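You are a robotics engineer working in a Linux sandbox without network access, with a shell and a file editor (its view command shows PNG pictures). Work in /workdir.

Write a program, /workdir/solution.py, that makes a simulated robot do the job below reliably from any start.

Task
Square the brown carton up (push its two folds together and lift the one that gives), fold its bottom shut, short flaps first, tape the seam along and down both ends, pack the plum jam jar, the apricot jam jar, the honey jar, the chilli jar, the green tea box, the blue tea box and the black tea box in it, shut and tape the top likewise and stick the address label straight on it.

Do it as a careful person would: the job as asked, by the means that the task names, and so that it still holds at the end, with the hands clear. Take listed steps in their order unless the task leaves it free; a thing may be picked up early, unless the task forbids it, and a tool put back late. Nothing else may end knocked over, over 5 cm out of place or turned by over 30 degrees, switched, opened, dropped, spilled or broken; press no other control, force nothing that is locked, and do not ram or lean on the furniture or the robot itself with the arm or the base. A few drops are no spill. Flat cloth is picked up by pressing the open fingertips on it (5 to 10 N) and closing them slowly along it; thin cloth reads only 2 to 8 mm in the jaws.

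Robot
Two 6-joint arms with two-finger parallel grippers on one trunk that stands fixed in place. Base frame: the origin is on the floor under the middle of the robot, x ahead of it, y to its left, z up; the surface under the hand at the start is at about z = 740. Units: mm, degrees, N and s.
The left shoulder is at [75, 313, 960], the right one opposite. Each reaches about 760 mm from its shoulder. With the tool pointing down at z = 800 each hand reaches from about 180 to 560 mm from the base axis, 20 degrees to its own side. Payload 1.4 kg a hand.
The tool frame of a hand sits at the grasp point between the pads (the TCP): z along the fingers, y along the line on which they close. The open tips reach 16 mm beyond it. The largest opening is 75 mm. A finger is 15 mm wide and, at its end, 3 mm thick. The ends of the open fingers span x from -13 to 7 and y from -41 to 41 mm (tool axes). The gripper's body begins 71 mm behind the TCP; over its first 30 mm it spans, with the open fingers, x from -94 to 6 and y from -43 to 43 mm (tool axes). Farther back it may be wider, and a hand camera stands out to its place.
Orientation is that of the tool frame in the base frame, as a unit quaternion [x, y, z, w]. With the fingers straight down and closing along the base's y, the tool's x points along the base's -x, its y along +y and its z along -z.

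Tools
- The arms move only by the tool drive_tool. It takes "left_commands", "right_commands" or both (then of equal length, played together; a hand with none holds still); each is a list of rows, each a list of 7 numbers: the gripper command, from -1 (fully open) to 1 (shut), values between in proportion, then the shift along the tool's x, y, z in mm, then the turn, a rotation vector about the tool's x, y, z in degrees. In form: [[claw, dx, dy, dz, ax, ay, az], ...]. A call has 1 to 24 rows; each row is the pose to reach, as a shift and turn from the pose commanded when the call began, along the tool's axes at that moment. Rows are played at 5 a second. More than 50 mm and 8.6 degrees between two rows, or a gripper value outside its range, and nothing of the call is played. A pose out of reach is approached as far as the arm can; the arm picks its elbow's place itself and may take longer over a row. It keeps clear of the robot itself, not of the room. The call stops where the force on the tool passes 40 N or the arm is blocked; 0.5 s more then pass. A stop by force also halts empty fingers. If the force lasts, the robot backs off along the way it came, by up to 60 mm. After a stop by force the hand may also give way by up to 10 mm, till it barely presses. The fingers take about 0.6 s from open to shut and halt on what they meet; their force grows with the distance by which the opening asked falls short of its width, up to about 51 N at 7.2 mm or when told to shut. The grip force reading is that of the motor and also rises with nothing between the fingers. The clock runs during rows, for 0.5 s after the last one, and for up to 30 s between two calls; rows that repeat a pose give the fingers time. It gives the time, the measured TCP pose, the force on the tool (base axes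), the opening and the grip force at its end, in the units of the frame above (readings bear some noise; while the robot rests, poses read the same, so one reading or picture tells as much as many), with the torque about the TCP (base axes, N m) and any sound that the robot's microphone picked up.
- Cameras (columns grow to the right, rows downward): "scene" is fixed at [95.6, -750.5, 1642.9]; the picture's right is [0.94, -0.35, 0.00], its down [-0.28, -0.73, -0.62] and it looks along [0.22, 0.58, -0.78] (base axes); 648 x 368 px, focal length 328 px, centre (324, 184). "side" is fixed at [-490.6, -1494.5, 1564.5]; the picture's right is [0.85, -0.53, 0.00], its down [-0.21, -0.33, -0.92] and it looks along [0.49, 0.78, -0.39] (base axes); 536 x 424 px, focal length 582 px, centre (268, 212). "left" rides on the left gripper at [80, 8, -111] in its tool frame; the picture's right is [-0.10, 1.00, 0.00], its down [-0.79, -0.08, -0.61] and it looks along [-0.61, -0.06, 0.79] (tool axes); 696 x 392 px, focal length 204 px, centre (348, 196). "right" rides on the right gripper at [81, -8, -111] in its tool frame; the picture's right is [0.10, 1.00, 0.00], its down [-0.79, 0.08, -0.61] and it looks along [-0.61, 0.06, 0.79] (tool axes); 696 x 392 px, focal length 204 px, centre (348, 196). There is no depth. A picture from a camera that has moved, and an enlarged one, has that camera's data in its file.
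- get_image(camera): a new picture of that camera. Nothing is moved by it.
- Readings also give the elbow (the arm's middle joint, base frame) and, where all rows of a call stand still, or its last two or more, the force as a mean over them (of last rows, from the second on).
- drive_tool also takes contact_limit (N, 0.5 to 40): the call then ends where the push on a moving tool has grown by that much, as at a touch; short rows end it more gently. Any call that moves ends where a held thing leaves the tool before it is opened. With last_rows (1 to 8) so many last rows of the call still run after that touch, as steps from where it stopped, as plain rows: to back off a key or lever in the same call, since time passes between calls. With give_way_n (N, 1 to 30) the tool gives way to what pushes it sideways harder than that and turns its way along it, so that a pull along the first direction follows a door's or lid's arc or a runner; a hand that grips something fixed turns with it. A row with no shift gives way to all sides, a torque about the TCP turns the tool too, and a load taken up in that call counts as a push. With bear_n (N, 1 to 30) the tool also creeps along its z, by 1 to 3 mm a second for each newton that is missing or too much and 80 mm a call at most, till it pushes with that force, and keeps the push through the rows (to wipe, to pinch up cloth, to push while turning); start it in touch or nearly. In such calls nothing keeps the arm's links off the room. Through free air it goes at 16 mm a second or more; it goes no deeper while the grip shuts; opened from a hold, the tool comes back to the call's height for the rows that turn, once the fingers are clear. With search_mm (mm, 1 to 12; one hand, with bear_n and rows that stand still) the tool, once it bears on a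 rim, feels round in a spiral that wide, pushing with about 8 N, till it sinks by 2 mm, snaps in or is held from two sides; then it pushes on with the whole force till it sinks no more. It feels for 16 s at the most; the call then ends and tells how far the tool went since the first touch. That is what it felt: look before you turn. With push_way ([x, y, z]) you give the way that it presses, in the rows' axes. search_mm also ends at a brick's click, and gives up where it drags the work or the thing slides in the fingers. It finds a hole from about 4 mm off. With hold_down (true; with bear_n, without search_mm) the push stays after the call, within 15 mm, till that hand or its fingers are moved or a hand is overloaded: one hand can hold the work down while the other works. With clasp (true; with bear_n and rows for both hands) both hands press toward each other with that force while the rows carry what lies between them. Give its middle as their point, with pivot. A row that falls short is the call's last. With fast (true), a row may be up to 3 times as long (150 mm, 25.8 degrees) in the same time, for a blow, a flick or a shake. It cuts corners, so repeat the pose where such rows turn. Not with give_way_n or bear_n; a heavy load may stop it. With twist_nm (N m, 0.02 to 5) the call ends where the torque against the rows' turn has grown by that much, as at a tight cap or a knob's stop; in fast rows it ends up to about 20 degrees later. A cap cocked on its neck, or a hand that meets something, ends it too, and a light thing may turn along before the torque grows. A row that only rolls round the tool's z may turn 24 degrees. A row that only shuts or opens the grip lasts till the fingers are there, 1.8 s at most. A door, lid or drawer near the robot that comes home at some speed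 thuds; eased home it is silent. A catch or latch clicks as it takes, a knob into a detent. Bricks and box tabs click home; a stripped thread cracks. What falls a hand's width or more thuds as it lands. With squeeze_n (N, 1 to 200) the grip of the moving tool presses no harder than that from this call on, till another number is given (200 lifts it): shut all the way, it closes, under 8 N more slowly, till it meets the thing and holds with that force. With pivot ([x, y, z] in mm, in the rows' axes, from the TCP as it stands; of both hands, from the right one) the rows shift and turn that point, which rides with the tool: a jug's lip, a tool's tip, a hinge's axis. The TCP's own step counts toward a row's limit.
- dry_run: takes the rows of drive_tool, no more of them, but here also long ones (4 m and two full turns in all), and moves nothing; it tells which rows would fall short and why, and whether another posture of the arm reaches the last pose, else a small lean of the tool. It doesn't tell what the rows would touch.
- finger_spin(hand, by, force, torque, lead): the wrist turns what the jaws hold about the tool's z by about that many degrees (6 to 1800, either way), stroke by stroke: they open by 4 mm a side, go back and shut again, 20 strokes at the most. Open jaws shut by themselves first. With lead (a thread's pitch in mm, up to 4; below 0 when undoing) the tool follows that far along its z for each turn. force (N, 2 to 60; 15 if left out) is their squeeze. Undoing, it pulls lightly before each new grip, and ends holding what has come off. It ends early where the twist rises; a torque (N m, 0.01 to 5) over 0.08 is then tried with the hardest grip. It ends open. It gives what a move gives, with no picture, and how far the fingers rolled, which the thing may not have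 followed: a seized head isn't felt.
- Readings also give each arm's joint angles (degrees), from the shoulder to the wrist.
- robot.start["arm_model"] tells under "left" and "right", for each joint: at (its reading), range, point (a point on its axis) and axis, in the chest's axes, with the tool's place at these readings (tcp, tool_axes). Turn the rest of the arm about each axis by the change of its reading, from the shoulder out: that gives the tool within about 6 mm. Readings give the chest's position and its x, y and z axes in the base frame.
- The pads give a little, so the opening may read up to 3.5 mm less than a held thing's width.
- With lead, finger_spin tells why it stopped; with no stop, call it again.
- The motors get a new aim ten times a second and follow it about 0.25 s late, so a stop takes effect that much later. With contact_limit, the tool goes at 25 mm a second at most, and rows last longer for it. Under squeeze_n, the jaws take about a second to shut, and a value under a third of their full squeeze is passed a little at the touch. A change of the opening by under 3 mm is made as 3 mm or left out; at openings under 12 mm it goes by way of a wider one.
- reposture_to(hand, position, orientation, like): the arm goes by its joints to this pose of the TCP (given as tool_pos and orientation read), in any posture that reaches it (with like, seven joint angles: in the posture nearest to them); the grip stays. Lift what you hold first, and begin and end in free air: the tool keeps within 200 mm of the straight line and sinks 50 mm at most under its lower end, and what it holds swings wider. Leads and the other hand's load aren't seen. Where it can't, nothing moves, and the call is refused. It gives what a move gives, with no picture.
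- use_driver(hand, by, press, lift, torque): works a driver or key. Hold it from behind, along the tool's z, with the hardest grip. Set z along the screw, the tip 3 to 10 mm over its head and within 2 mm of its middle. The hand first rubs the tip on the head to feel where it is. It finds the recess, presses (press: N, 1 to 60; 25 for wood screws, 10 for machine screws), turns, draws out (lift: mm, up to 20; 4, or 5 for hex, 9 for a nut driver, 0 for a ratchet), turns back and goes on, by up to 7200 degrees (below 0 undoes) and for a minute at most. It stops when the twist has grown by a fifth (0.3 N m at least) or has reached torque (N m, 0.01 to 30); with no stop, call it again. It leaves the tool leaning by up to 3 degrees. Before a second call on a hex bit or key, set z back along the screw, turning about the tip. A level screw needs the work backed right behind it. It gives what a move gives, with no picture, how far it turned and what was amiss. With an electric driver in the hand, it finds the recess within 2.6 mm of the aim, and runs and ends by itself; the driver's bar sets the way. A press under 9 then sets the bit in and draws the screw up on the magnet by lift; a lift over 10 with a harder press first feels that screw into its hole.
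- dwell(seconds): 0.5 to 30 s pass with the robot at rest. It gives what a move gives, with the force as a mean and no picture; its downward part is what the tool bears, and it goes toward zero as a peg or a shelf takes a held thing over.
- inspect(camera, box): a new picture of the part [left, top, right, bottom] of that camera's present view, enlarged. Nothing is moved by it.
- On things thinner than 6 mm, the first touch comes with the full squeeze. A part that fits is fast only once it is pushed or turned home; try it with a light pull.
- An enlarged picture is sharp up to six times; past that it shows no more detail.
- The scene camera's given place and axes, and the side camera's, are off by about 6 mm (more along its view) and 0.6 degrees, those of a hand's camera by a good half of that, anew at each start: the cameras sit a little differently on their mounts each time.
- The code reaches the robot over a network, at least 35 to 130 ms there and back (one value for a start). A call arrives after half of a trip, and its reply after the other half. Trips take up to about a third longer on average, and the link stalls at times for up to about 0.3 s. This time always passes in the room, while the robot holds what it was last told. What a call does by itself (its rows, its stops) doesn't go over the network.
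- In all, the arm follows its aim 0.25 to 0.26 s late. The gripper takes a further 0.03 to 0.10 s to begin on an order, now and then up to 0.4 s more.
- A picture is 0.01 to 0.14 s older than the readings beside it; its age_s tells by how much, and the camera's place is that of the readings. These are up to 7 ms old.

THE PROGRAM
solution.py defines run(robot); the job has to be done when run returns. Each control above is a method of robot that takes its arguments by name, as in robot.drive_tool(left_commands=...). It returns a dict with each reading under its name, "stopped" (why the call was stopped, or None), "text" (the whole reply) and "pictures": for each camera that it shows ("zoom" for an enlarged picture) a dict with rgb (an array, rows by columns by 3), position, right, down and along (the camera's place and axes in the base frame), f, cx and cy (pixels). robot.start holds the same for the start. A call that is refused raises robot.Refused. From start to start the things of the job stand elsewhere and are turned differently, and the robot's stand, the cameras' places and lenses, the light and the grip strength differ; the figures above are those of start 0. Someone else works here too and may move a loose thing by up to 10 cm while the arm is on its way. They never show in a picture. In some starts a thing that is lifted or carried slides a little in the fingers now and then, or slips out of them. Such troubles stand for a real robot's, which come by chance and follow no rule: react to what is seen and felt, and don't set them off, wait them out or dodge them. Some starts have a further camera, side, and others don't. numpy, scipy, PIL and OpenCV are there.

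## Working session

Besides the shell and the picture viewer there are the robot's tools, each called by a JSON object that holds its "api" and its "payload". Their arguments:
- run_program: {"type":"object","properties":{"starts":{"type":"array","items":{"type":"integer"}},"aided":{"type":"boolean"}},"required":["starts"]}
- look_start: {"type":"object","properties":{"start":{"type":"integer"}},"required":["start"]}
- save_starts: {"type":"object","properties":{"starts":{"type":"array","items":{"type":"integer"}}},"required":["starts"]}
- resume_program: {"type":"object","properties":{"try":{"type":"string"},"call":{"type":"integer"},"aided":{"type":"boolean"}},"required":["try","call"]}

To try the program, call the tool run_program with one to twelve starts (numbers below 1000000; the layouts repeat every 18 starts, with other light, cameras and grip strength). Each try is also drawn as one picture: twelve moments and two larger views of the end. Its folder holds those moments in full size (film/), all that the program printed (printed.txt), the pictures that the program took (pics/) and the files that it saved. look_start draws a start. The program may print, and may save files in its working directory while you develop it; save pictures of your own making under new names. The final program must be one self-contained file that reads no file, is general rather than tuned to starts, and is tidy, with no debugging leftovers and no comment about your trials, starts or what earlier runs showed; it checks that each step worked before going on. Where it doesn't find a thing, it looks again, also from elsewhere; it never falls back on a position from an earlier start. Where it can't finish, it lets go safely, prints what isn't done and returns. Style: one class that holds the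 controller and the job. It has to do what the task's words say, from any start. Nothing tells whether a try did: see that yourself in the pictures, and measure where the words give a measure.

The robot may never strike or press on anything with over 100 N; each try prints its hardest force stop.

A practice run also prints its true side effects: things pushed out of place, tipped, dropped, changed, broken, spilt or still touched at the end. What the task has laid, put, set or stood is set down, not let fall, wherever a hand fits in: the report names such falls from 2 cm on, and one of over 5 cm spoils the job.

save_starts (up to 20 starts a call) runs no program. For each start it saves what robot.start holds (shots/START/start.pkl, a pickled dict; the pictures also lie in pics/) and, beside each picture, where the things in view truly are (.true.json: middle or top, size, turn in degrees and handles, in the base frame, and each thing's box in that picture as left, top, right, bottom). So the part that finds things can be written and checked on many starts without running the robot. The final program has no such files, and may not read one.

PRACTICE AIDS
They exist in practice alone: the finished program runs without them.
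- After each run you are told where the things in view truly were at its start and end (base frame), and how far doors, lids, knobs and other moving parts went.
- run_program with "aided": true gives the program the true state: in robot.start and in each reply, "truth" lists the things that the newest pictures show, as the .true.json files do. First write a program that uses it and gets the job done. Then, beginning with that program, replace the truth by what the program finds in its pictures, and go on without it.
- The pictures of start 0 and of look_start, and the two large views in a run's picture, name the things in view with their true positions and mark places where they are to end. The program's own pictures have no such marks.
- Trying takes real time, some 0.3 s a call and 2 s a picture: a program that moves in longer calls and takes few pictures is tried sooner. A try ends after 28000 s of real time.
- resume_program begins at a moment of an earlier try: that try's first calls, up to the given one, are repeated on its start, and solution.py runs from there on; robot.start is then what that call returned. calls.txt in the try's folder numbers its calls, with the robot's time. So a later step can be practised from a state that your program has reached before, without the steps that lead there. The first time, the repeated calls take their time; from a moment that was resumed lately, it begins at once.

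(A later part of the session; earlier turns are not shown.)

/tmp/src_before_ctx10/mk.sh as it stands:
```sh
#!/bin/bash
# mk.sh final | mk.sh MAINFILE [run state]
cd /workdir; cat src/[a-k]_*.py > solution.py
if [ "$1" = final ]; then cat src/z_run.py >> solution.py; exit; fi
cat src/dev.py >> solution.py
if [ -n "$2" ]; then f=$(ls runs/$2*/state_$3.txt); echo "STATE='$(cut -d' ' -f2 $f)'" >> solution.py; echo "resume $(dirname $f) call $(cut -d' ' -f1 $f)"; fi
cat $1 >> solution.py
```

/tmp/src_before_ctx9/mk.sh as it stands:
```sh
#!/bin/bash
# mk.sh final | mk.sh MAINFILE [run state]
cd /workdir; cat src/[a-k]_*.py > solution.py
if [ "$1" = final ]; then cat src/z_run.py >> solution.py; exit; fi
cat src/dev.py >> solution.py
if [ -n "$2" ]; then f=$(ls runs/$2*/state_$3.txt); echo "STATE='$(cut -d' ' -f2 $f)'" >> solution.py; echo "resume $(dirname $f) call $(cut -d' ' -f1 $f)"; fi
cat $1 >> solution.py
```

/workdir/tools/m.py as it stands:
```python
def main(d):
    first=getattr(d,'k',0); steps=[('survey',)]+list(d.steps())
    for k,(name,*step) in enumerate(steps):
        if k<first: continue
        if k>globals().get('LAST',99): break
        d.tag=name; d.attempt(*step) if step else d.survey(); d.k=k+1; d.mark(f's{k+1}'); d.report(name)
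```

```bash
cd /workdir; cat src/f_goods.py src/j_job.py src/z_run.py
```

```text
    # ------------------------------------------------------------ where the work is done

    def spot(self, name):
        """Where the carton stands for each part of the job, within both hands' reach and on the table."""
        near = self.table.near
        if name == "packing":
            ahead = max(390, near + 115) - 60
            aside = np.sqrt(430 ** 2 - ahead ** 2)
            return vec(60 + ahead, 300 - aside, heading(vec(aside, ahead)))
        return {"folding": vec(max(415, near + 120), -55, 10), "taping": vec(max(425, near + 120), -65, 54),
                "turning": vec(max(435, near + 130), -50, 0), "closing": vec(max(428, near + 115), -60, 54)}[name]

    def reserved(self):
        """The room that the carton still needs on the table."""
        blocks = [block_at(self.spot("packing"), (0, 0, 50), (105, 140, 50))]
        if self.carton.stance is not UPRIGHT:
            blocks.append(block_at(self.spot("turning"), (10, -15, 50), (195, 165, 50)))
        if self.carton.stance is None:
            blocks.append(block_at(self.carton.x, (10, -37, 50), (175, 135, 50)))
        return blocks

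    def low_passes(self, arm):
        """Poses close over the table that an arm still has to go through with the carton."""
        flat, poses = self.carton.x, []
        if self.carton.stance is None:
            if arm is self.left:
                poses += [brace(214, 0), brace(145, 12, 0, 35), brace(80, 8, 0, 60, -15)]
            else:
                poses += [lifter(-215, 3), lifting(30, 0), lifting(60, 0), lifter(-155, 160), lifter(-245, 190)]
            poses = [placed(pose, fold_site(flat)) for pose in poses]
            start = shifted(flat, -30, -37) if flat[0] > 410 else self.spot("folding") + (10, 0, -10)
            poses += [placed(clasping(arm.side, half, 32), start, 90) for half in (122, 150)]
        if self.carton.stance is not UPRIGHT:
            poses += [placed(clasping(arm.side, half, 45), self.spot("turning") - (20, 0, 0), 100) for half in (87, 115)]
        return poses

    def swept(self, arm):
        """The balls of an arm in all its low passes."""
        q = [self.solve(arm, pose) for pose in self.low_passes(arm)]
        return np.hstack(self.outline(arm, vec(*q), SHUT)).reshape(-1, 4) if q else vec((0, 0, 0, 0))

    def leeway(self, blocks, arm):
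        """How far each block is from the carton's reserved room and an arm's low passes."""
        zones, balls = self.reserved(), self.swept(arm)
        return vec(*[min(gap(balls, block).min() - 4,
                         *[gap(np.c_[corners(block), np.zeros(8)], zone).min() for zone in zones]) for block in blocks])

    # ------------------------------------------------------------ taking and putting

    def take(self, arm, thing, pose, width, squeeze, note_load):
        """Shut the fingers on a thing at a pose and lift it off the table."""
        self.drive(arm, pose, step=15, settle=1)
        if abs(self.jaws(arm, SHUT, squeeze) + 1.5 - width) > 5:
            raise RuntimeError(f"the {arm.name} hand has missed {thing.name}")
        arm.held, arm.source, arm.girth = thing, pose, self.width(arm)
        note_load()
        self.drive(arm, self.reachable(arm, moved(pose, 40 * Z, grip=SHUT)), step=15)
        self.check_hold(arm)

    def check_hold(self, arm):
        if self.width(arm) < arm.girth - 6:
            raise RuntimeError(f"{arm.held.name} has left the {arm.name} hand")

    def put(self, arm, pose, opening):
        """Set down what a hand holds close above a pose, let go and draw back."""
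        pose = pose._replace(grip=SHUT)
        self.drive(arm, self.reachable(arm, moved(pose, 20 * Z)), step=20, settle=1)
        self.check_hold(arm)
        self.drive(arm, moved(pose, -3 * Z), step=7, hold=1)
        if self.pose(arm).p[2] > pose.p[2] + 22:
            raise RuntimeError(f"{arm.held.name} doesn't go down into its place")
        self.carry(arm)
        self.drive(arm, pose, hold=1)
        arm.held = None
        self.jaws(arm, min(arm.girth + opening, OPEN))
        self.drive(arm, self.reachable(arm, moved(pose, 45 * Z, grip=None)), step=15, hold=1)

    def graded(self, good, grips):
        """(room, grip) for the given ways to take a good, the roomiest first."""
        arm, blocks = self.left, self.surroundings() + self.things(good)
        poses = [placed(grip.before, good.x, good.floor) for grip in grips]
        lifted = [self.reachable(arm, moved(pose, 45 * Z)) for pose in poses]
        room = np.minimum(self.room(arm, poses, blocks, 70), self.room(arm, lifted, blocks, 70))
        return sorted(zip(room, grips), key=lambda entry: -entry[0])

    def handiest(self, goods):
        return max(goods, key=lambda good: self.graded(good, shifting_grips(good.size)[::3])[0][0])

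    def take_good(self, good, hand):
        arm, was = self.left, good.x
        hover = self.reachable(arm, moved(placed(hand, was, good.floor), 50 * Z, grip=70))
        self.move(arm, hover, hold=2)
        self.check_good(good, [self.photo(arm)])
        if length(good.x[:2] - was[:2]) > 22:
            raise RuntimeError("a good is not where it was")
        self.stay(arm, hover)
        pose = placed(hand, good.x, good.floor)
        self.drive(arm, self.reachable(arm, moved(pose, 30 * Z)), step=20, settle=1)
        balls = np.c_[(corners(good_block(good), -14) - pose.p) @ pose.R, np.full(8, 16)]
        self.take(arm, good, pose, good.size[abs(hand.R[:, 1]).argmax()], 20, lambda: self.carry(arm, balls))

    def check_good(self, good, views):
        """Measure a good anew; if it isn't there, strike it off the list."""
        turn = .01 if good.size is JAR[0] else 10
        try:
            self.locate(good, good.look, [(good_shape(good), good.x, (8, 8, turn))], views, (20, 0, 5), [self.left], 2)
        except RuntimeError:
            self.forget(good)
            raise

    def forget(self, good):
        self.goods = [other for other in self.goods if other is not good]

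    def free_spots(self, good):
        """Places where a good is out of the way, and their merits: clear of other things and within easy reach."""
        spots = GRID[::4, ::4].reshape(-1, 3)
        reach = length((spots - shoulder(-1))[:, :2])
        keep = self.on_table(spots, 42) & (reach > 230) & (reach < 600) & (spots[:, 1] > 100)
        spots, reach = spots[keep] + 35 * Z, reach[keep]
        free = np.min([gap(np.c_[spots, np.full(len(spots), 32)], block) for block in self.things(good)], 0)
        clear = self.leeway([Block(spot, np.eye(3), vec(30, 30, 35)) for spot in spots], self.left)
        merit = np.minimum(free, 42) - .15 * np.maximum(reach - 480, 0) - 99 * ((clear < 14) | (free < 15))
        merit -= .01 * length(spots[:, :2] - good.x[:2])
        best = list(product([k for k in np.argsort(-merit)[:60] if merit[k] > -50], range(0, 360, 20)))
        if not best:
            raise RuntimeError("there is no free spot for a good")
        return [vec(*spots[k, :2], yaw) for k, yaw in best], vec(*[merit[k] for k, _ in best])

    def set_aside(self, good):
        """Move a good to a free spot from where the next move is easy. A lying one is stood up if it can be."""
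        def room(hand):
            return self.room(arm, [placed(hand, x) for x in places], self.surroundings() + self.things(good), 68)

        arm, (places, merit), options = self.left, self.free_spots(good), {}
        for grips in ([] if standing(good.size) else [righting_grips(good.size)]) + [shifting_grips(good.size)]:
            size = grips[0].size
            following = packing_grips(size, 180) if standing(size) else righting_grips(size)
            prospect = merit + np.clip(np.max([room(grip.before) for grip in following], 0), -30, 20)
            for here, grip in self.graded(good, grips):
                slant = round(grip.after.R[2, 0], 2)
                if here > 3 and slant not in options:
                    there = room(grip.after)
                    score = np.where(there > 3, 2 * np.minimum(there, min(here, 18)) + prospect, -np.inf)
                    options[slant] = score.max(), grip, places[score.argmax()]
            options = {slant: option for slant, option in options.items() if option[0] > -np.inf}
            if options:
                break
        else:
            raise RuntimeError("there is no way to move a good")
        _, grip, x = max(options.values(), key=lambda option: option[0])
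        self.take_good(good, grip.before)
        pose = placed(grip.after, x)
        self.move(arm, self.reachable(arm, moved(pose, 45 * Z)), step=30)
        self.put(arm, pose, 22)
        good.x, good.size, good.floor = x, grip.size, 0.0
        self.check_good(good, [self.photo(arm)])

    def all_goods(self):
        if len(self.goods) < sum(GOODS.values()):
            self.find_goods([])
        return [good for good in self.goods if not good.packed]

    def make_room(self):
        """Move the goods that are in the way of the work on the carton."""
        for _ in range(10):
            goods = self.all_goods()
            leeway = self.leeway([good_block(good) for good in goods], self.left)
            if leeway.min(initial=99) > 6:
                return self.rest(self.left)
            self.set_aside(self.handiest([good for good, each in zip(goods, leeway) if each <= 6]))
        raise RuntimeError("there is no room for the carton")

    def pack_next(self, post):
        """Pack one good, jars first, or bring one within reach that can't be packed from where it is."""
        arm, goods = self.left, self.all_goods()
        ready = [(*self.graded(good, packing_grips(good.size, 10 if good.look == "gold" else 180))[0], good)
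                 for good in goods if standing(good.size)]
        jars = [good for good in goods if good.look == "gold"]
        ready = [way for way in ready if way[0] > 8 and (way[-1].look == "gold" or not jars)]
        if not ready:
            return self.set_aside(self.handiest(jars or goods))
        _, grip, good = max(ready, key=lambda way: way[0])
        done = sum(other.packed and (other.look == "gold") == bool(jars) for other in self.goods)
        x, y, yaw = SLOTS["jar" if jars else "tea"][done]
        floor = 7 if abs(y) > 20 else 3.5
        self.take_good(good, grip.before)
        self.stay(self.right, post)
        self.find_carton(self.right, views=[self.photo(self.right)])
        self.stay(self.right, post)
        slot = shifted(self.carton.x, x, y, yaw)
        pose = placed(packing_grips(good.size, 360)[0].after, slot, floor)
        over = shifted(self.carton.x, .85 * x, np.clip(y, 0, 75))
        shaft = [self.reachable(arm, Pose(vec(*where[:2], TABLE + z), pose.R))
                 for where, z in ((over, 285), (over, 210), (slot, 150))]
        self.move(arm, shaft[0], step=35)
        self.drive(arm, shaft[1:], step=20)
        self.put(arm, pose, 12)
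        good.x, good.floor, good.packed = slot, floor, True
        self.drive(arm, shaft[:0:-1])

    def pack(self):
        self.rest(self.left)
        post = self.viewpoints(self.right, vec(*self.carton.x[:2], TABLE + 90), 420, rises=(30, 50), turns=(-130, -70))[0]
        self.stay(self.right, post)
        for _ in range(20):
            if sum(good.packed for good in self.goods) == sum(GOODS.values()):
                return self.rest(self.left, self.right)
            self.attempt(self.pack_next, [self.left], post)
        raise RuntimeError("the goods don't come within reach")

    # ------------------------------------------------------------ the job

    def recover(self, arms):
        """Free the hands after trouble: what they still hold goes back, what they lost is looked for."""
        for arm in arms:
            lost = arm.held if arm.held and self.width(arm) < arm.girth - 6 else None
            if lost:
                arm.held = None
                self.carry(arm)
            if not arm.held and self.width(arm) < 20:
                self.jaws(arm, 25)
            with suppress(RuntimeError):
                self.drive(arm, self.reachable(arm, moved(backed(arm.aim, 25), 25 * Z)), step=15, hold=1)
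            self.resume(arm)
            if arm.held:
                self.move(arm, self.reachable(arm, moved(arm.source, 45 * Z, grip=SHUT)), step=20)
                self.put(arm, arm.source, 22)
            elif lost is self.gun and lost:
                self.gun.x = vec(*arm.aim.p[:2], self.gun.x[2])
                self.find_gun(self.views_of(vec(*arm.aim.p[:2], TABLE), [arm], 3), 250)
            elif lost:
                self.forget(lost)
        carton = self.carton
        if len(arms) > 1 and carton and (carton.stance is BOTTOM_UP or carton.stance is UPRIGHT):
            carton.maybe += [(carton_at(carton.x, carton.x[3], flaps), carton.stance) for flaps in FLAP_STAGES]
        elif len(arms) > 1 and carton and carton.stance is LYING:
            carton.maybe += [(carton_at(carton.x, shear), LYING) for shear in (-62, -45, -25, 0, 25)]
        self.rest(*arms)

    def attempt(self, step, arms, *arguments):
        """Do a step; after trouble, free the given hands and try again. With both, the carton is measured anew."""
        for tries_left in range(4, -1, -1):
            try:
                if tries_left < 4:
                    self.recover(arms)
                    if len(arms) > 1:
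                        self.find_carton(*arms, turn=48)
                return step(*arguments)
            except RuntimeError as trouble:
                if not tries_left:
                    raise
                print(f"Trying again: {trouble}.")

    def open_carton(self, leans):
        self.attempt(self.park_gun, [self.right])
        self.rest(self.right)
        self.attempt(self.make_room, [self.left])
        self.square_up(leans)

    def seal(self, fold, height):
        fold()
        self.tape(height)
        self.check_tape(height)

    def run(self):
        steps = list(self.steps())
        try:
            self.survey()
            while steps:
                self.attempt(*steps[0][1:])
                del steps[0]
            print("The carton is packed, taped and labelled.")
        except RuntimeError as trouble:
            with suppress(RuntimeError):
                self.recover(self.arms)
            print(f"Stopped: {trouble}. Not done: {', '.join(step[0] for step in steps)}.")

    def steps(self):
        """The job's steps: what each is called, its method and arguments, and the hands that it needs."""
        both, right = self.arms, [self.right]
        yield "squaring the carton up", self.open_carton, both, cycle(((32, 1), (38, -4), (30, -3), (42, 1)))
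        yield "standing it bottom up", self.stand_bottom_up, both
        yield "shutting and taping the bottom", self.seal, both, self.fold_bottom, 187
        yield "turning it upright", self.turn_upright, both
        yield "sliding it to the goods", self.drag_to, both, "packing"
        yield "packing", self.pack, [self.left]
        yield "sliding it back", self.drag_to, both, "closing"
        yield "shutting and taping the top", self.seal, both, self.fold_top, 102.5
        yield "turning it for the label", self.turn_for_label, both
        yield "putting the tape gun back", self.return_gun, right
        yield "labelling", self.label_carton, both


def run(robot):
    Packer(robot).run()
```

```bash
cd /workdir; src/mk.sh tools/m.py 073_start61 t579; echo "LAST=6" >> solution.py; ls runs/073_start61/ | head -40; cat src/dev.py
```

```text
resume runs/073_start61 call 579
calls.txt
film
film.png
pics
printed.txt
shots.pkl
solution.py
state_fail.txt
state_s1.txt
state_s2.txt
state_s3.txt
state_s4.txt
state_s5.txt
state_s6.txt
state_t326.txt
state_t579.txt
state_t627.txt
state_t630.txt
state_t634.txt
state_t638.txt
state_t642.txt
state_t646.txt
state_t650.txt
state_t654.txt
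state_t658.txt

# ================= development harness (not part of the final program)
import pickle, traceback
np.set_printoptions(precision=1, suppress=True, linewidth=200)
import io
CONST = [LYING, BOTTOM_UP, ON_END, UPRIGHT, *JAR, *TEA, MOVING_GRIP, TAPING_GRIP]
class Pk(pickle.Pickler):
    def persistent_id(s, o):
        for k, c in enumerate(CONST):
            if o is c: return k
        if isinstance(o, Pose): return ('Pose', tuple(o))
        if isinstance(o, Block): return ('Block', tuple(o))
class Un(pickle.Unpickler):
    def persistent_load(s, i): return CONST[i] if isinstance(i, int) else globals()[i[0]](*i[1])
def dumps(o): b = io.BytesIO(); Pk(b).dump(o); return b.getvalue()
FITS = []; plain_fit = fit
def fit(*a, **k): FITS[:] = [plain_fit(*a, **k)]; return FITS[0]
class Dev(Packer):
    def __init__(s, robot, state=None):
        s.n = 0; s.truth = {}; s.shots = []; s.trace = []
        if state:
            d = Un(io.BytesIO(bytes.fromhex(state))).load(); s.__dict__.update(d); s.robot = robot; s.reply = robot.start; s.shots = []; s.trace = []
        else: super().__init__(robot)
        s.note(robot.start)
    def note(s, r):
        for t in r.get('truth') or []: s.truth[t['name']] = t
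    def call(s, control, **kw):
        s.n += 1; r = super().call(control, **kw); s.note(r)
        if control in ('drive_tool', 'dwell', 'reposture_to'):
            fr = [f for f in traceback.extract_stack() if f.name not in ('go', 'work', 'drive', 'send', 'call', 'approach', 'roll', '<lambda>')]
            s.trace.append(dict(n=s.n, t=r['time'], where=f'{fr[-2].name}/{fr[-1].name}:{fr[-1].lineno}', moved=[a.name for a in s.arms if a.name + '_commands' in kw],
                                arms={a.name: dict(p=s.pose(a).p, R=s.pose(a).R, aim=tuple(a.aim), q=s.joints(a), F=r[a.name + '_wrist_force'], w=s.width(a), command=tuple(a.command)) for a in s.arms},
                                truth={t['name']: {a: t[a] for a in ('centre', 'yaw', 'tilt', 'now', 'handles') if a in t} for t in r.get('truth') or []}, site=s.site, heard=[l for l in r['text'].split('\n') if l.startswith('heard')]))
            for l in r['text'].split('\n'):
                if l.strip() and not l.startswith(('left_', 'right_', 'chest', 'time', 'left joints', 'right joints', 'stops so far')) and l.replace('heard:', '').replace('rip', '').strip(', '): print('  ##', s.n, l[:200])
        return r
    def photo(s, arm):
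        v = super().photo(arm)
        s.shots.append(dict(n=s.n, hand=arm.name, q=v.q, f=v.f, middle=v.middle, robot=[(a.name, q, w) for a, q, w in v.robot], errors=[a.errors.copy() for a in s.arms], tag=getattr(s, 'tag', ''),
                            truth={k: {a: t[a] for a in ('centre', 'top', 'yaw', 'tilt', 'now', 'handles') if a in t} for k, t in s.truth.items()}, fresh=[t['name'] for t in s.reply.get('truth') or []],
                            carton=s.carton and (s.carton.x, s.carton.stance and tuple(s.carton.stance)), table=s.table and dict(vars(s.table))))
        return v
    def mark(s, name):
        d = {k: v for k, v in vars(s).items() if k not in ('robot', 'reply', 'shots', 'trace')}
        open(f'state_{name}.txt', 'w').write(f'{s.n} ' + dumps(d).hex())
    def save(s):
        pickle.dump(dict(trace=s.trace, shots=s.shots, camera=[tuple(a.camera[:2]) for a in s.arms], truth=s.truth), open('shots.pkl', 'wb'))
    def show(s, tag='', arms=None):
        for a in arms or s.arms:
            p, R = s.pose(a)[:2]
            print(f"[{s.n}] {tag} t={s.reply['time']:.0f} {a.name[0]} p={p} e={p - a.aim.p} r={rotvec(R @ a.aim.R.T)} F={vec(*s.reply[a.name + '_wrist_force'])} w={s.width(a)} q={s.joints(a).round().astype(int)}")
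    def report(s, name):
        print(f"== {name}: n={s.n} t={s.reply['time']:.0f} shots={len(s.shots)}", flush=True)
    def true_carton(s):
        T = s.truth; c = lambda k: vec(*T[('brown carton ' + k).strip()]['centre'])
        try:
            m = (c('') + c('back wall')) / 2; u = c('left wall') - c('right wall')
            now = {k[13:].replace(' flap', '').replace('bottom', 'b').replace('top', 't').replace(' ', '')[:1] + k.split()[-2][0]: round(t['now']) for k, t in T.items() if k.endswith('flap')}
            return f"true {m.round()} yaw {wrap(heading(u) - 90, 180):.0f} wall {T['brown carton left wall']['now']:.0f} " + ' '.join(f'{k}{v}' for k, v in sorted(now.items(), key=lambda kv: kv[0][::-1]))
        except KeyError: return ''
    def locate(s, thing, name, guesses, *a, **k):
        was = thing.x; r = super().locate(thing, name, guesses, *a, **k); T = s.truth; t = ''
        if thing is s.gun and 'red tape gun' in T: t = f"true {T['red tape gun']['handles'][0]} {T['red tape gun']['yaw']}"
        if thing is s.label and 'address label' in T: t = f"true {T['address label']['centre']} {T['address label']['yaw'] + 90}"
        if thing is s.carton: t = s.true_carton()
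        if hasattr(thing, 'look'): t = s.true_good(thing.x)
        print(f"  [{s.n}|{len(s.shots)}] {getattr(thing, 'look', thing.name[4:])} {thing.x.round().astype(int)} d={(thing.x[:3] - was[:3]).round().astype(int)} s={thing.support:.2f} k={r}/{len(guesses)} {t}")
        return r
    def check_grip(s):
        try: super().check_grip()
        finally: print(f"  [{s.n}|{len(s.shots)}] grip roller {(ROLLER - s.gun.grip.p) @ s.gun.grip.R - (ROLLER - TAPING_GRIP.p) @ TAPING_GRIP.R} support {FITS[-1].support:.2f}")
    def label_in_hand(s):
        r = super().label_in_hand(); print(f"  [{s.n}|{len(s.shots)}] label in hand {FITS[-1].x} support {FITS[-1].support:.2f}"); return r
    def label_carton(s):
        try: super().label_carton()
        finally: print('  label', FITS[-1].x, round(FITS[-1].support, 2), 'carton', s.carton.x[:3], s.truth.get('address label'))
    def attempt(s, step, *a):
        def guarded(*b):
            try: return step(*b)
            except RuntimeError as e:
                fr = [f for f in traceback.extract_tb(e.__traceback__) if f.name not in ('go', 'work', 'drive', 'send', 'call', 'guarded')]
                print(f"  !! [{s.n}|{len(s.shots)}] " + '/'.join(f'{f.name}:{f.lineno}' for f in fr[-4:])); s.troubles = getattr(s, 'troubles', 0) + 1
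                if s.troubles > 12: raise SystemError('too many troubles')
                raise
        return super().attempt(guarded, *a)
    def true_good(s, x):
        G = [(length(vec(*t['centre'][:2]) - x[:2]), k, t) for k, t in s.truth.items() if k.endswith((' jar', 'tea box'))]
        if not G: return ''
        _, k, t = min(G, key=lambda g: g[0]); return f"{k.split()[0]} e={(x[:2] - t['centre'][:2]).round()} z={t['centre'][2]:.0f}" + (f" yaw e={wrap(x[2] - t['yaw'], 180):.0f}" if 'tea' in k else '') + (f" tilt {t['tilt']}" if t['tilt'] else '')
    def recover(s, arms):
        s.show('trouble'); s.mark(f't{s.n}'); super().recover(arms)
    def survey(s):
        super().survey(); print('  table', vars(s.table), 'carton', s.carton.x, '|', '; '.join(s.true_good(g.x) for g in s.goods))
        for a in s.arms: print('  ', a.errors)
def run(robot):
    d = Dev(robot, globals().get('STATE'))
    try: main(d)
    except Exception: print(traceback.format_exc()[-1500:]); d.show('FAIL'); d.mark('fail')
    d.save(); print(' ' * 2500)
```

{"api": "resume_program", "payload": {"try": "073_start61", "call": 579, "aided": true}}

```text
start 61: the program ran to its end; ended at 1999 s after 379 calls; force stops 0; side effects: none; picture: runs/074_start61/film.png
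truly, at the start (base frame, mm): brown carton middle [406.0, 73.0, 742.0], turned -84.0 degrees; plum jam jar middle [402.0, 344.0, 771.0], turned 80.0 degrees; brown carton inside top [361.0, 69.0, 828.0], turned -84.0 degrees; apricot jam jar middle [382.0, 265.0, 771.0], turned 22.0 degrees; honey jar middle [503.0, 375.0, 771.0], turned 83.0 degrees; chilli jar middle [545.0, 247.0, 771.0], turned 113.0 degrees; green tea box middle [468.0, 256.0, 774.0], turned 6.0 degrees; blue tea box middle [669.0, 217.0, 774.0], turned -124.0 degrees; black tea box middle [648.0, 313.0, 774.0], turned 52.0 degrees; address label middle [443.0, -494.0, 815.0], turned -55.0 degrees; brown carton back bottom flap middle [329.0, -105.0, 752.0], turned to 0.0 degrees (shut 90.0, open 0.0); brown carton front bottom flap middle [312.0, 64.0, 742.0], turned to 0.0 degrees (shut 90.0, open 0.0); brown carton right bottom flap middle [336.0, -139.0, 745.0], turned to -0.0 degrees (shut 90.0, open 0.0); brown carton left bottom flap middle [313.0, 100.0, 749.0], turned to 0.0 degrees (shut 90.0, open 0.0); brown carton back wall middle [422.0, -96.0, 752.0], turned to 178.0 degrees (shut 90.0, open 0.0); brown carton right wall middle [426.0, -131.0, 745.0], turned to 2.0 degrees (shut 90.0, open 0.0)
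truly, at the end (base frame, mm): plum jam jar middle [865.0, 171.0, 763.0], turned 149.0 degrees; brown carton inside top [749.0, 281.0, 921.0], turned 142.0 degrees; apricot jam jar middle [643.0, 283.0, 763.0], turned -127.0 degrees; honey jar middle [747.0, 281.0, 763.0], turned 142.0 degrees; chilli jar middle [664.0, 325.0, 771.0], turned 167.0 degrees; green tea box middle [693.0, 251.0, 774.0], turned 51.0 degrees; blue tea box middle [707.0, 316.0, 766.0], turned 23.0 degrees; black tea box middle [757.0, 417.0, 766.0], turned -118.0 degrees; address label middle [443.0, -494.0, 815.0], turned -55.0 degrees; brown carton right wall middle [655.0, 354.0, 876.0], turned to 92.2 degrees (shut 90.0, open 0.0); brown carton right bottom flap middle [691.0, 329.0, 923.0], turned to 89.7 degrees (shut 90.0, open 0.0); brown carton right top flap middle [655.0, 355.0, 787.0], turned to -1.5 degrees (shut 90.0, open 0.0); brown carton back wall middle [700.0, 209.0, 876.0], turned to 87.8 degrees (shut 90.0, open 0.0); brown carton back bottom flap middle [727.0, 243.0, 927.0], turned to 89.9 degrees (shut 90.0, open 0.0); brown carton front bottom flap middle [776.0, 315.0, 927.0], turned to 90.0 degrees (shut 90.0, open 0.0); brown carton back top flap middle [699.0, 208.0, 783.0], turned to -2.0 degrees (shut 90.0, open 0.0)
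truly, parts that move: brown carton back bottom flap turns from 90 (shut) to 0 (open) degrees: 0 at the start, 0 to 90.3 on the way, 89.9 at the end; brown carton front bottom flap turns from 90 (shut) to 0 (open) degrees: 0 at the start, 0 to 90.3 on the way, 90 at the end; brown carton right bottom flap turns from 90 (shut) to 0 (open) degrees: -0 at the start, -0.2 to 120.2 on the way, 89.7 at the end; brown carton left bottom flap turns from 90 (shut) to 0 (open) degrees: 0 at the start, -0.2 to 120.1 on the way, 89.7 at the end; brown carton back wall turns from 90 (shut) to 0 (open) degrees: 178 at the start, 45 to 178 on the way, 87.8 at the end; brown carton right wall turns from 90 (shut) to 0 (open) degrees: 2 at the start, 2 to 135 on the way, 92.2 at the end; brown carton left wall turns from 90 (shut) to 0 (open) degrees: 2 at the start, 2 to 135 on the way, 89.2 at the end; brown carton back top flap turns from 90 (shut) to 0 (open) degrees: 0 at the start, -2 to 5.1 on the way, -2 at the end
```

```bash
cd /workdir; cut -c1-220 runs/074_start61/printed.txt | head -120
```

```text
  !! [591|4] take_good:1323/check_good:1336/locate:2129/locate:1163
Trying again: a good is not to be seen.
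[591] trouble t=1217 l p=[435.6 418.6 949.7] e=[-0.1  1.3 -1.2] r=[-0.2 -0.   0.4] F=[ 2.2  1.1 -0.1] w=0.0 q=[ -25   13  100   53   58 -104]
[591] trouble t=1217 r p=[ 296.4 -118.9 1035.5] e=[-2.5 -3.  -3.7] r=[-0.9  0.3  0.3] F=[-0.6  0.3  0.3] w=0.0 q=[ 28  -9 103  59  73  -3]
  [608|8] blue [668 219  57] d=[0 0 4] s=0.82 k=0/1 blue e=[-1.  2.] z=774 yaw e=1
  [623|9] blue [520 217  58] d=[ 0 -3 -2] s=0.73 k=0/1 blue e=[0. 1.] z=774 yaw e=0
  [625|10] blue [519 218  58] d=[-1  1  0] s=0.90 k=0/1 blue e=[-1.  2.] z=774 yaw e=0
  [632|11] carton [394  23  51   0   0   1  -4   0] d=[-1  1  0] s=0.94 k=0/1 true [391.  21. 792.] yaw 50 wall 89 bb90 fb90 lb90 rb90 bt0 ft1 lt0 rt0
  [651|15] black [652 352 167] d=[ 3  2 -2] s=0.63 k=0/1 black e=[-10.   6.] z=766 yaw e=-89 tilt 90
  ## 654 stopped in row 3 (left hand): the arm was blocked (hand on something outside); the commanded pose is now the measured one
  !! [654|15] pack_next:1411/set_aside:1381/take_good:1328/settle:866
Trying again: stopped in row 3 (left hand): the arm was blocked (hand on something outside); the commanded pose is now the measured one.
[654] trouble t=1332 l p=[663.  382.9 811.3] e=[0. 0. 0.] r=[0. 0. 0.] F=[-0.4  0.1 -0.3] w=70.3 q=[ -9  56  69  11  79 -24]
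[654] trouble t=1332 r p=[ 293.5 -118.5 1037.4] e=[-5.5 -2.6 -1.9] r=[-0.5  0.4 -0. ] F=[0.  0.4 0.6] w=0.0 q=[ 29  -9 103  59  72  -2]
  ## 658 stopped in row 18 (left hand): the arm was blocked (hand on something outside); the commanded pose is now the measured one
  !! [658|15] pack_next:1411/set_aside:1381/take_good:1322/move:959
Trying again: stopped in row 18 (left hand): the arm was blocked (hand on something outside); the commanded pose is now the measured one.
[658] trouble t=1344 l p=[698.5 350.8 942.6] e=[0. 0. 0.] r=[0. 0. 0.] F=[ 0.1 -0.5  2.6] w=70.0 q=[ -7  48  61  14  74 -16]
[658] trouble t=1344 r p=[ 293.5 -118.6 1037.4] e=[-5.4 -2.7 -1.9] r=[-0.6  0.3 -0.1] F=[-0.4  0.4  0.3] w=0.0 q=[ 29  -9 103  59  73  -1]
  !! [672|19] take_good:1323/check_good:1336/locate:2129/locate:1163
Trying again: a good is not to be seen.
[672] trouble t=1376 l p=[567.8 236.8 953. ] e=[ 0.3 -0.5 -5.3] r=[0.4 0.3 0.4] F=[2.3 0.1 1.4] w=0.0 q=[ 12  34  70  55 119  96]
[672] trouble t=1376 r p=[ 293.4 -118.6 1037.3] e=[-5.5 -2.7 -2. ] r=[-0.5  0.4 -0. ] F=[-0.2  0.   0.1] w=0.0 q=[ 28  -9 103  59  72  -2]
  !! [722|37] pack_next:1405/all_goods:1390/find_goods:1212
Trying again: not all the goods are to be seen.
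[722] trouble t=1482 l p=[563.  129.1 977.3] e=[-0.7  1.2  2.3] r=[ 0.2 -0.1  0.2] F=[-3.3  1.4 -1.2] w=0.0 q=[ 20  38  57  63 107 104]
[722] trouble t=1482 r p=[ 295.8 -326.3 1023. ] e=[ 0.8 -6.3  3. ] r=[-1.5 -0.7 -0.3] F=[0.6 0.7 0.4] w=0.0 q=[ -5  -7 101  76  91  -4]
  !! [772|55] pack_next:1405/all_goods:1390/find_goods:1212
  !! [772|55] attempt:2024/pack_next:1405/all_goods:1390/find_goods:1212
Trying again: not all the goods are to be seen.
[772] trouble t=1593 l p=[532.2 222.3 967.7] e=[ 1.3  1.3 -3.8] r=[0.  0.5 0.3] F=[2.6 0.  0.1] w=0.0 q=[ 4 32 69 54 82 34]
[772] trouble t=1593 r p=[ 288.7 -327.6 1021.9] e=[-6.3 -7.6  1.9] r=[-1.7  0.7 -0.1] F=[1.3 0.2 0.2] w=0.0 q=[ -6  -7 101  77  91  -5]
  !! [821|73] pack_next:1405/all_goods:1390/find_goods:1212
Trying again: not all the goods are to be seen.
[821] trouble t=1700 l p=[522.6 167.9 941.7] e=[-0.8 -0.5 -4.9] r=[0.3 0.4 0.1] F=[ 1.6 -1.1  1.2] w=0.0 q=[ 29  36  74  49 117 -47]
[821] trouble t=1700 r p=[ 288.8 -327.3 1022.8] e=[-6.2 -7.3  2.8] r=[-2.   0.9  0.2] F=[ 1.7 -0.8  0.5] w=0.0 q=[ -5  -7 101  77  92  -5]
  !! [870|91] pack_next:1405/all_goods:1390/find_goods:1212
Trying again: not all the goods are to be seen.
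[870] trouble t=1806 l p=[581.4 130.2 939.7] e=[-1.  -2.5  3.5] r=[-0.2 -0.5 -0.7] F=[-2.8  1.7 -0.9] w=0.0 q=[ 20  43  59  58 110 106]
[870] trouble t=1806 r p=[ 291.8 -326.7 1022.7] e=[-3.2 -6.7  2.7] r=[-2.3  0.2  0.2] F=[ 0.7 -0.4  1.3] w=0.0 q=[ -5  -7 101  76  92  -5]
  !! [918|109] pack_next:1405/all_goods:1390/find_goods:1212
Trying again: not all the goods are to be seen.
[918] trouble t=1905 l p=[522.2 266.3 953.7] e=[ 0.6 -2.  -3.4] r=[-0.   0.3  0.2] F=[ 2.7 -0.9  1. ] w=0.0 q=[  9  14 103  29  88 -92]
[918] trouble t=1905 r p=[ 285.5 -326.5 1019.9] e=[-9.5 -6.5 -0.1] r=[-1.6  1.4 -0.2] F=[ 0.7 -0.6 -1.1] w=0.0 q=[ -5  -7 102  77  91  -5]
  !! [958|124] pack_next:1411/set_aside:1379
~~~^^^^
  File "solution.py", line 1411, in pack_next
    return self.set_aside(self.handiest(jars or goods))
           ~~~~~~~~~~~~~~^^^^^^^^^^^^^^^^^^^^^^^^^^^^^^
  File "solution.py", line 1379, in set_aside
    raise RuntimeError("there is no way to move a good")
RuntimeError: there is no way to move a good

During handling of the above exception, another exception occurred:

Traceback (most recent call last):
  File "solution.py", line 2164, in run
    try: main(d)
         ~~~~^^^
  File "solution.py", line 2173, in main
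    d.tag=name; d.attempt(*step) if step else d.survey(); d.k=k+1; d.mark(f's{k+1}'); d.report(name)
                ~~~~~~~~~^^^^^^^
  File "solution.py", line 2152, in attempt
    return super().attempt(guarded, *a)
           ~~~~~~~~~~~~~~~^^^^^^^^^^^^^
  File "solution.py", line 2024, in attempt
    return step(*arguments)
  File "solution.py", line 2146, in guarded
    try: return step(*b)
                ~~~~^^^^
  File "solution.py", line 1438, in pack
    self.attempt(self.pack_next, [self.left], post)
    ~~~~~~~~~~~~^^^^^^^^^^^^^^^^^^^^^^^^^^^^^^^^^^^
  File "solution.py", line 2152, in attempt
    return super().attempt(guarded, *a)
           ~~~~~~~~~~~~~~~^^^^^^^^^^^^^
  File "solution.py", line 2024, in attempt
    return step(*arguments)
  File "solution.py", line 2150, in guarded
    if s.troubles > 12: raise SystemError('too many troubles')
                        ^^^^^^^^^^^^^^^^^^^^^^^^^^^^^^^^^^^^^^
SystemError: too many troubles

[958] FAIL t=1998 l p=[447.2 369.6 934.6] e=[-0.5 -2.7  1.5] r=[-0.1  0.  -0.4] F=[-3.7  0.4 -1.4] w=0.0 q=[   7   32   82   78  117 -109]
[958] FAIL t=1998 r p=[ 292.2 -326.9 1023.1] e=[-2.8 -6.9  3.1] r=[-1.8 -0.1 -0.4] F=[0.9 0.4 0.8] w=0.0 q=[ -5  -7 101  76  91  -4]
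                                                                                                                                                                                                                            
```

View /workdir/runs/074_start61/film.png

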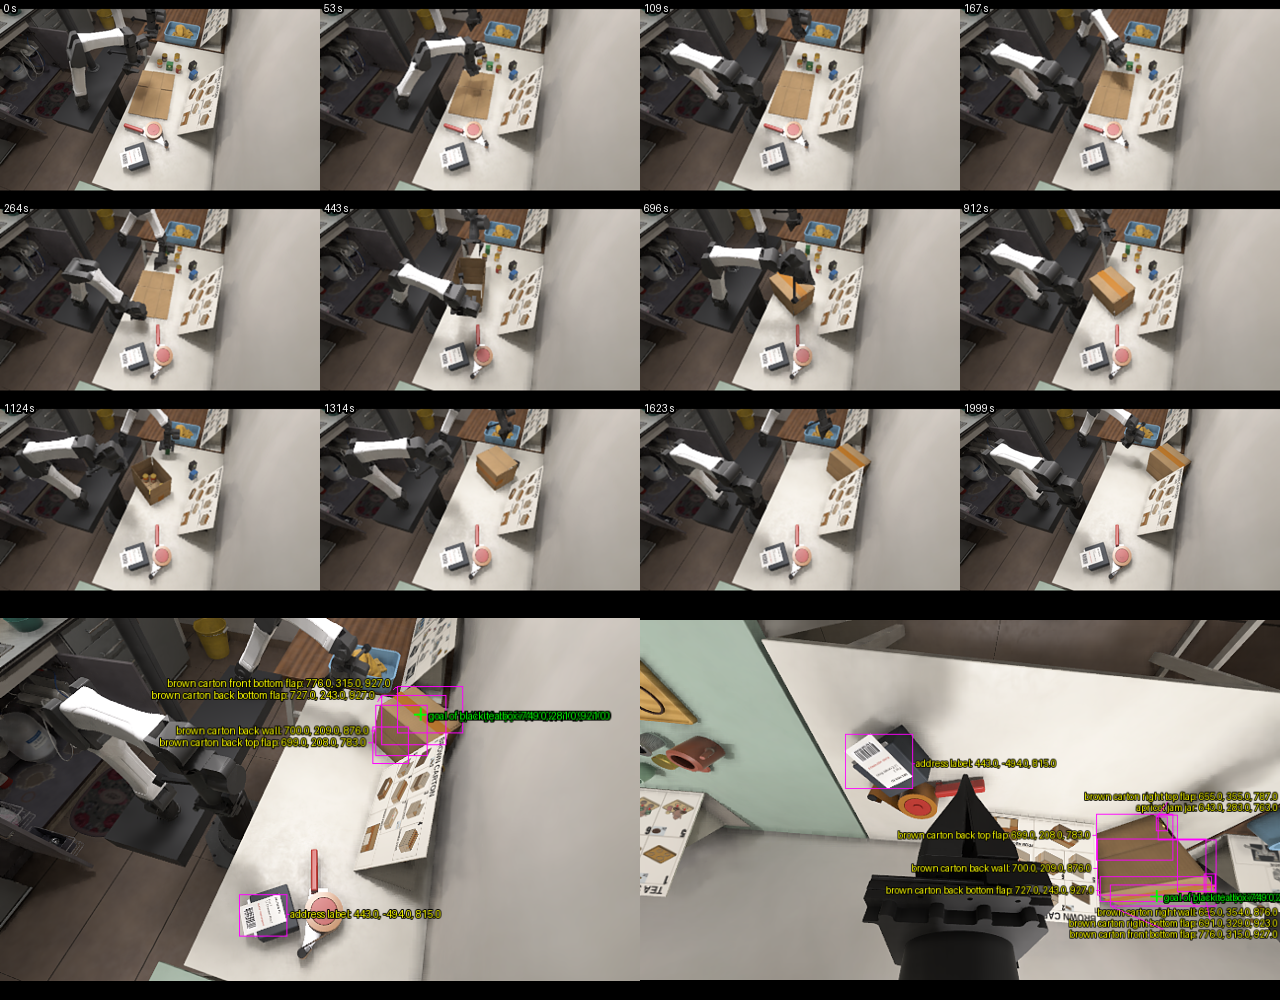

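```bash
cd /workdir; cat tools/tr.py; python tools/tr.py 074_start61 630 660 q | cut -c1-230
```

```text
"""tr.py RUN n0 n1 [thing words]"""
import sys,pickle,glob,numpy as np
from scipy.spatial.transform import Rotation
np.set_printoptions(precision=0,suppress=True,linewidth=200)
D=pickle.load(open(glob.glob(f'/workdir/runs/{sys.argv[1]}*/shots.pkl')[0],'rb')); I=lambda v:str(np.round(v).astype(int).tolist()).replace(' ','')
for e in D['trace']:
    if int(sys.argv[2])<=e['n']<=int(sys.argv[3]):
        o=f"{e['n']} {e['where'].split('/')[-1]}"
        for h in e['moved']:
            a=e['arms'][h]; o+=f" {h[0]}{I(a['p'])} e{I(a['p']-a['aim'][0])} r{np.linalg.norm(Rotation.from_matrix(a['R']@a['aim'][1].T).as_rotvec(degrees=True)):.0f} F{I(a['F'])} w{a['w']:.0f}"
        for w in sys.argv[4:]:
            if w=='q': o+=''.join(' q'+I(e['arms'][h]['q']) for h in e['moved'])
            for k,t in e['truth'].items():
                if w!='q' and (k.endswith(w) or k.startswith(w)) : o+=f" |{w[:9]} "+(f"{t['now']:.0f}" if 'flap' in k else I(t['centre'])+(f" {t['yaw']:.0f}/{t['tilt']}" if 'yaw' in t else f" {t['now']:.0f}"))
        print(o)
630 take:1287 l[519,216,845] e[0,-1,-5] r1 F[1,1,-1] w39 q[19,44,76,58,99,-105]
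631 move:959 r[295,-119,1038] e[-4,-3,-1] r1 F[1,0,0] w0 q[28,-9,103,59,72,-2]
633 move:959 l[375,21,1038] e[6,28,13] r24 F[-1,0,0] w39 q[34,29,56,82,83,60]
634 move:959 l[367,-6,1024] e[-2,1,-1] r1 F[1,1,1] w39 q[36,30,59,82,81,84]
635 pack_next:1426 l[365,-12,889] e[-1,2,-1] r1 F[0,0,0] w39 q[38,40,74,67,83,86]
636 put:1297 l[365,-10,832] e[-2,3,-1] r1 F[0,0,0] w39 q[37,43,81,57,83,86]
637 settle:866 l[368,-14,833] e[1,-1,0] r1 F[-2,2,-2] w39 q[37,43,81,56,82,86]
638 put:1299 l[367,-13,814] e[0,0,4] r0 F[1,1,3] w39 q[37,45,83,52,82,86]
639 put:1303 l[366,-13,815] e[0,1,2] r0 F[-1,0,-1] w39 q[37,44,83,53,82,86]
640 jaws:873 l[366,-13,815] e[-1,0,2] r0 F[0,0,-1] w51 q[37,44,83,53,82,86]
641 put:1306 l[366,-12,856] e[-1,1,-2] r1 F[0,0,-1] w51 q[37,42,78,61,82,85]
642 pack_next:1429 l[372,-9,949] e[3,-2,-1] r1 F[0,0,-1] w51 q[36,39,61,80,82,85]
643 move:959 l[644,356,851] e[0,4,6] r1 F[0,0,1] w70 q[-7,51,67,22,78,-16]
645 move:959 l[531,381,943] e[-1,1,0] r0 F[2,1,0] w0 q[-14,31,75,46,73,-16]
647 move:959 l[558,401,996] e[-7,-16,-4] r20 F[-4,-2,-1] w0 q[-24,40,57,65,63,84]
648 move:959 l[565,417,1004] e[0,0,4] r0 F[-4,-2,-2] w0 q[-26,41,55,68,61,102]
650 move:959 l[566,237,987] e[0,-3,-3] r0 F[3,-2,1] w0 q[11,31,67,60,114,109]
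652 move:959 l[640,325,874] e[-4,-27,28] r5 F[-4,-6,10] w70 q[-5,49,66,26,77,-10]
653 take_good:1328 l[650,335,875] e[3,-19,50] r5 F[-4,-4,15] w70 q[-6,50,64,25,76,-13]
654 settle:866 l[663,383,811] e[17,29,-14] r8 F[0,0,0] w70 q[-9,56,69,11,79,-24]
655 recover:1999 l[657,386,878] e[12,1,24] r4 F[4,1,-1] w70 q[-10,47,73,12,78,-25]
656 resume:815
657 move:959 l[293,319,1021] e[-2,-1,1] r0 F[2,1,1] w0 q[-4,-6,100,76,90,-5]
658 move:959 l[699,351,943] e[52,-3,97] r18 F[0,0,3] w70 q[-7,48,61,14,74,-16]
659 recover:1999 l[679,355,975] e[1,0,-6] r1 F[4,0,0] w70 q[-8,43,63,18,73,-17]
660 resume:815
```

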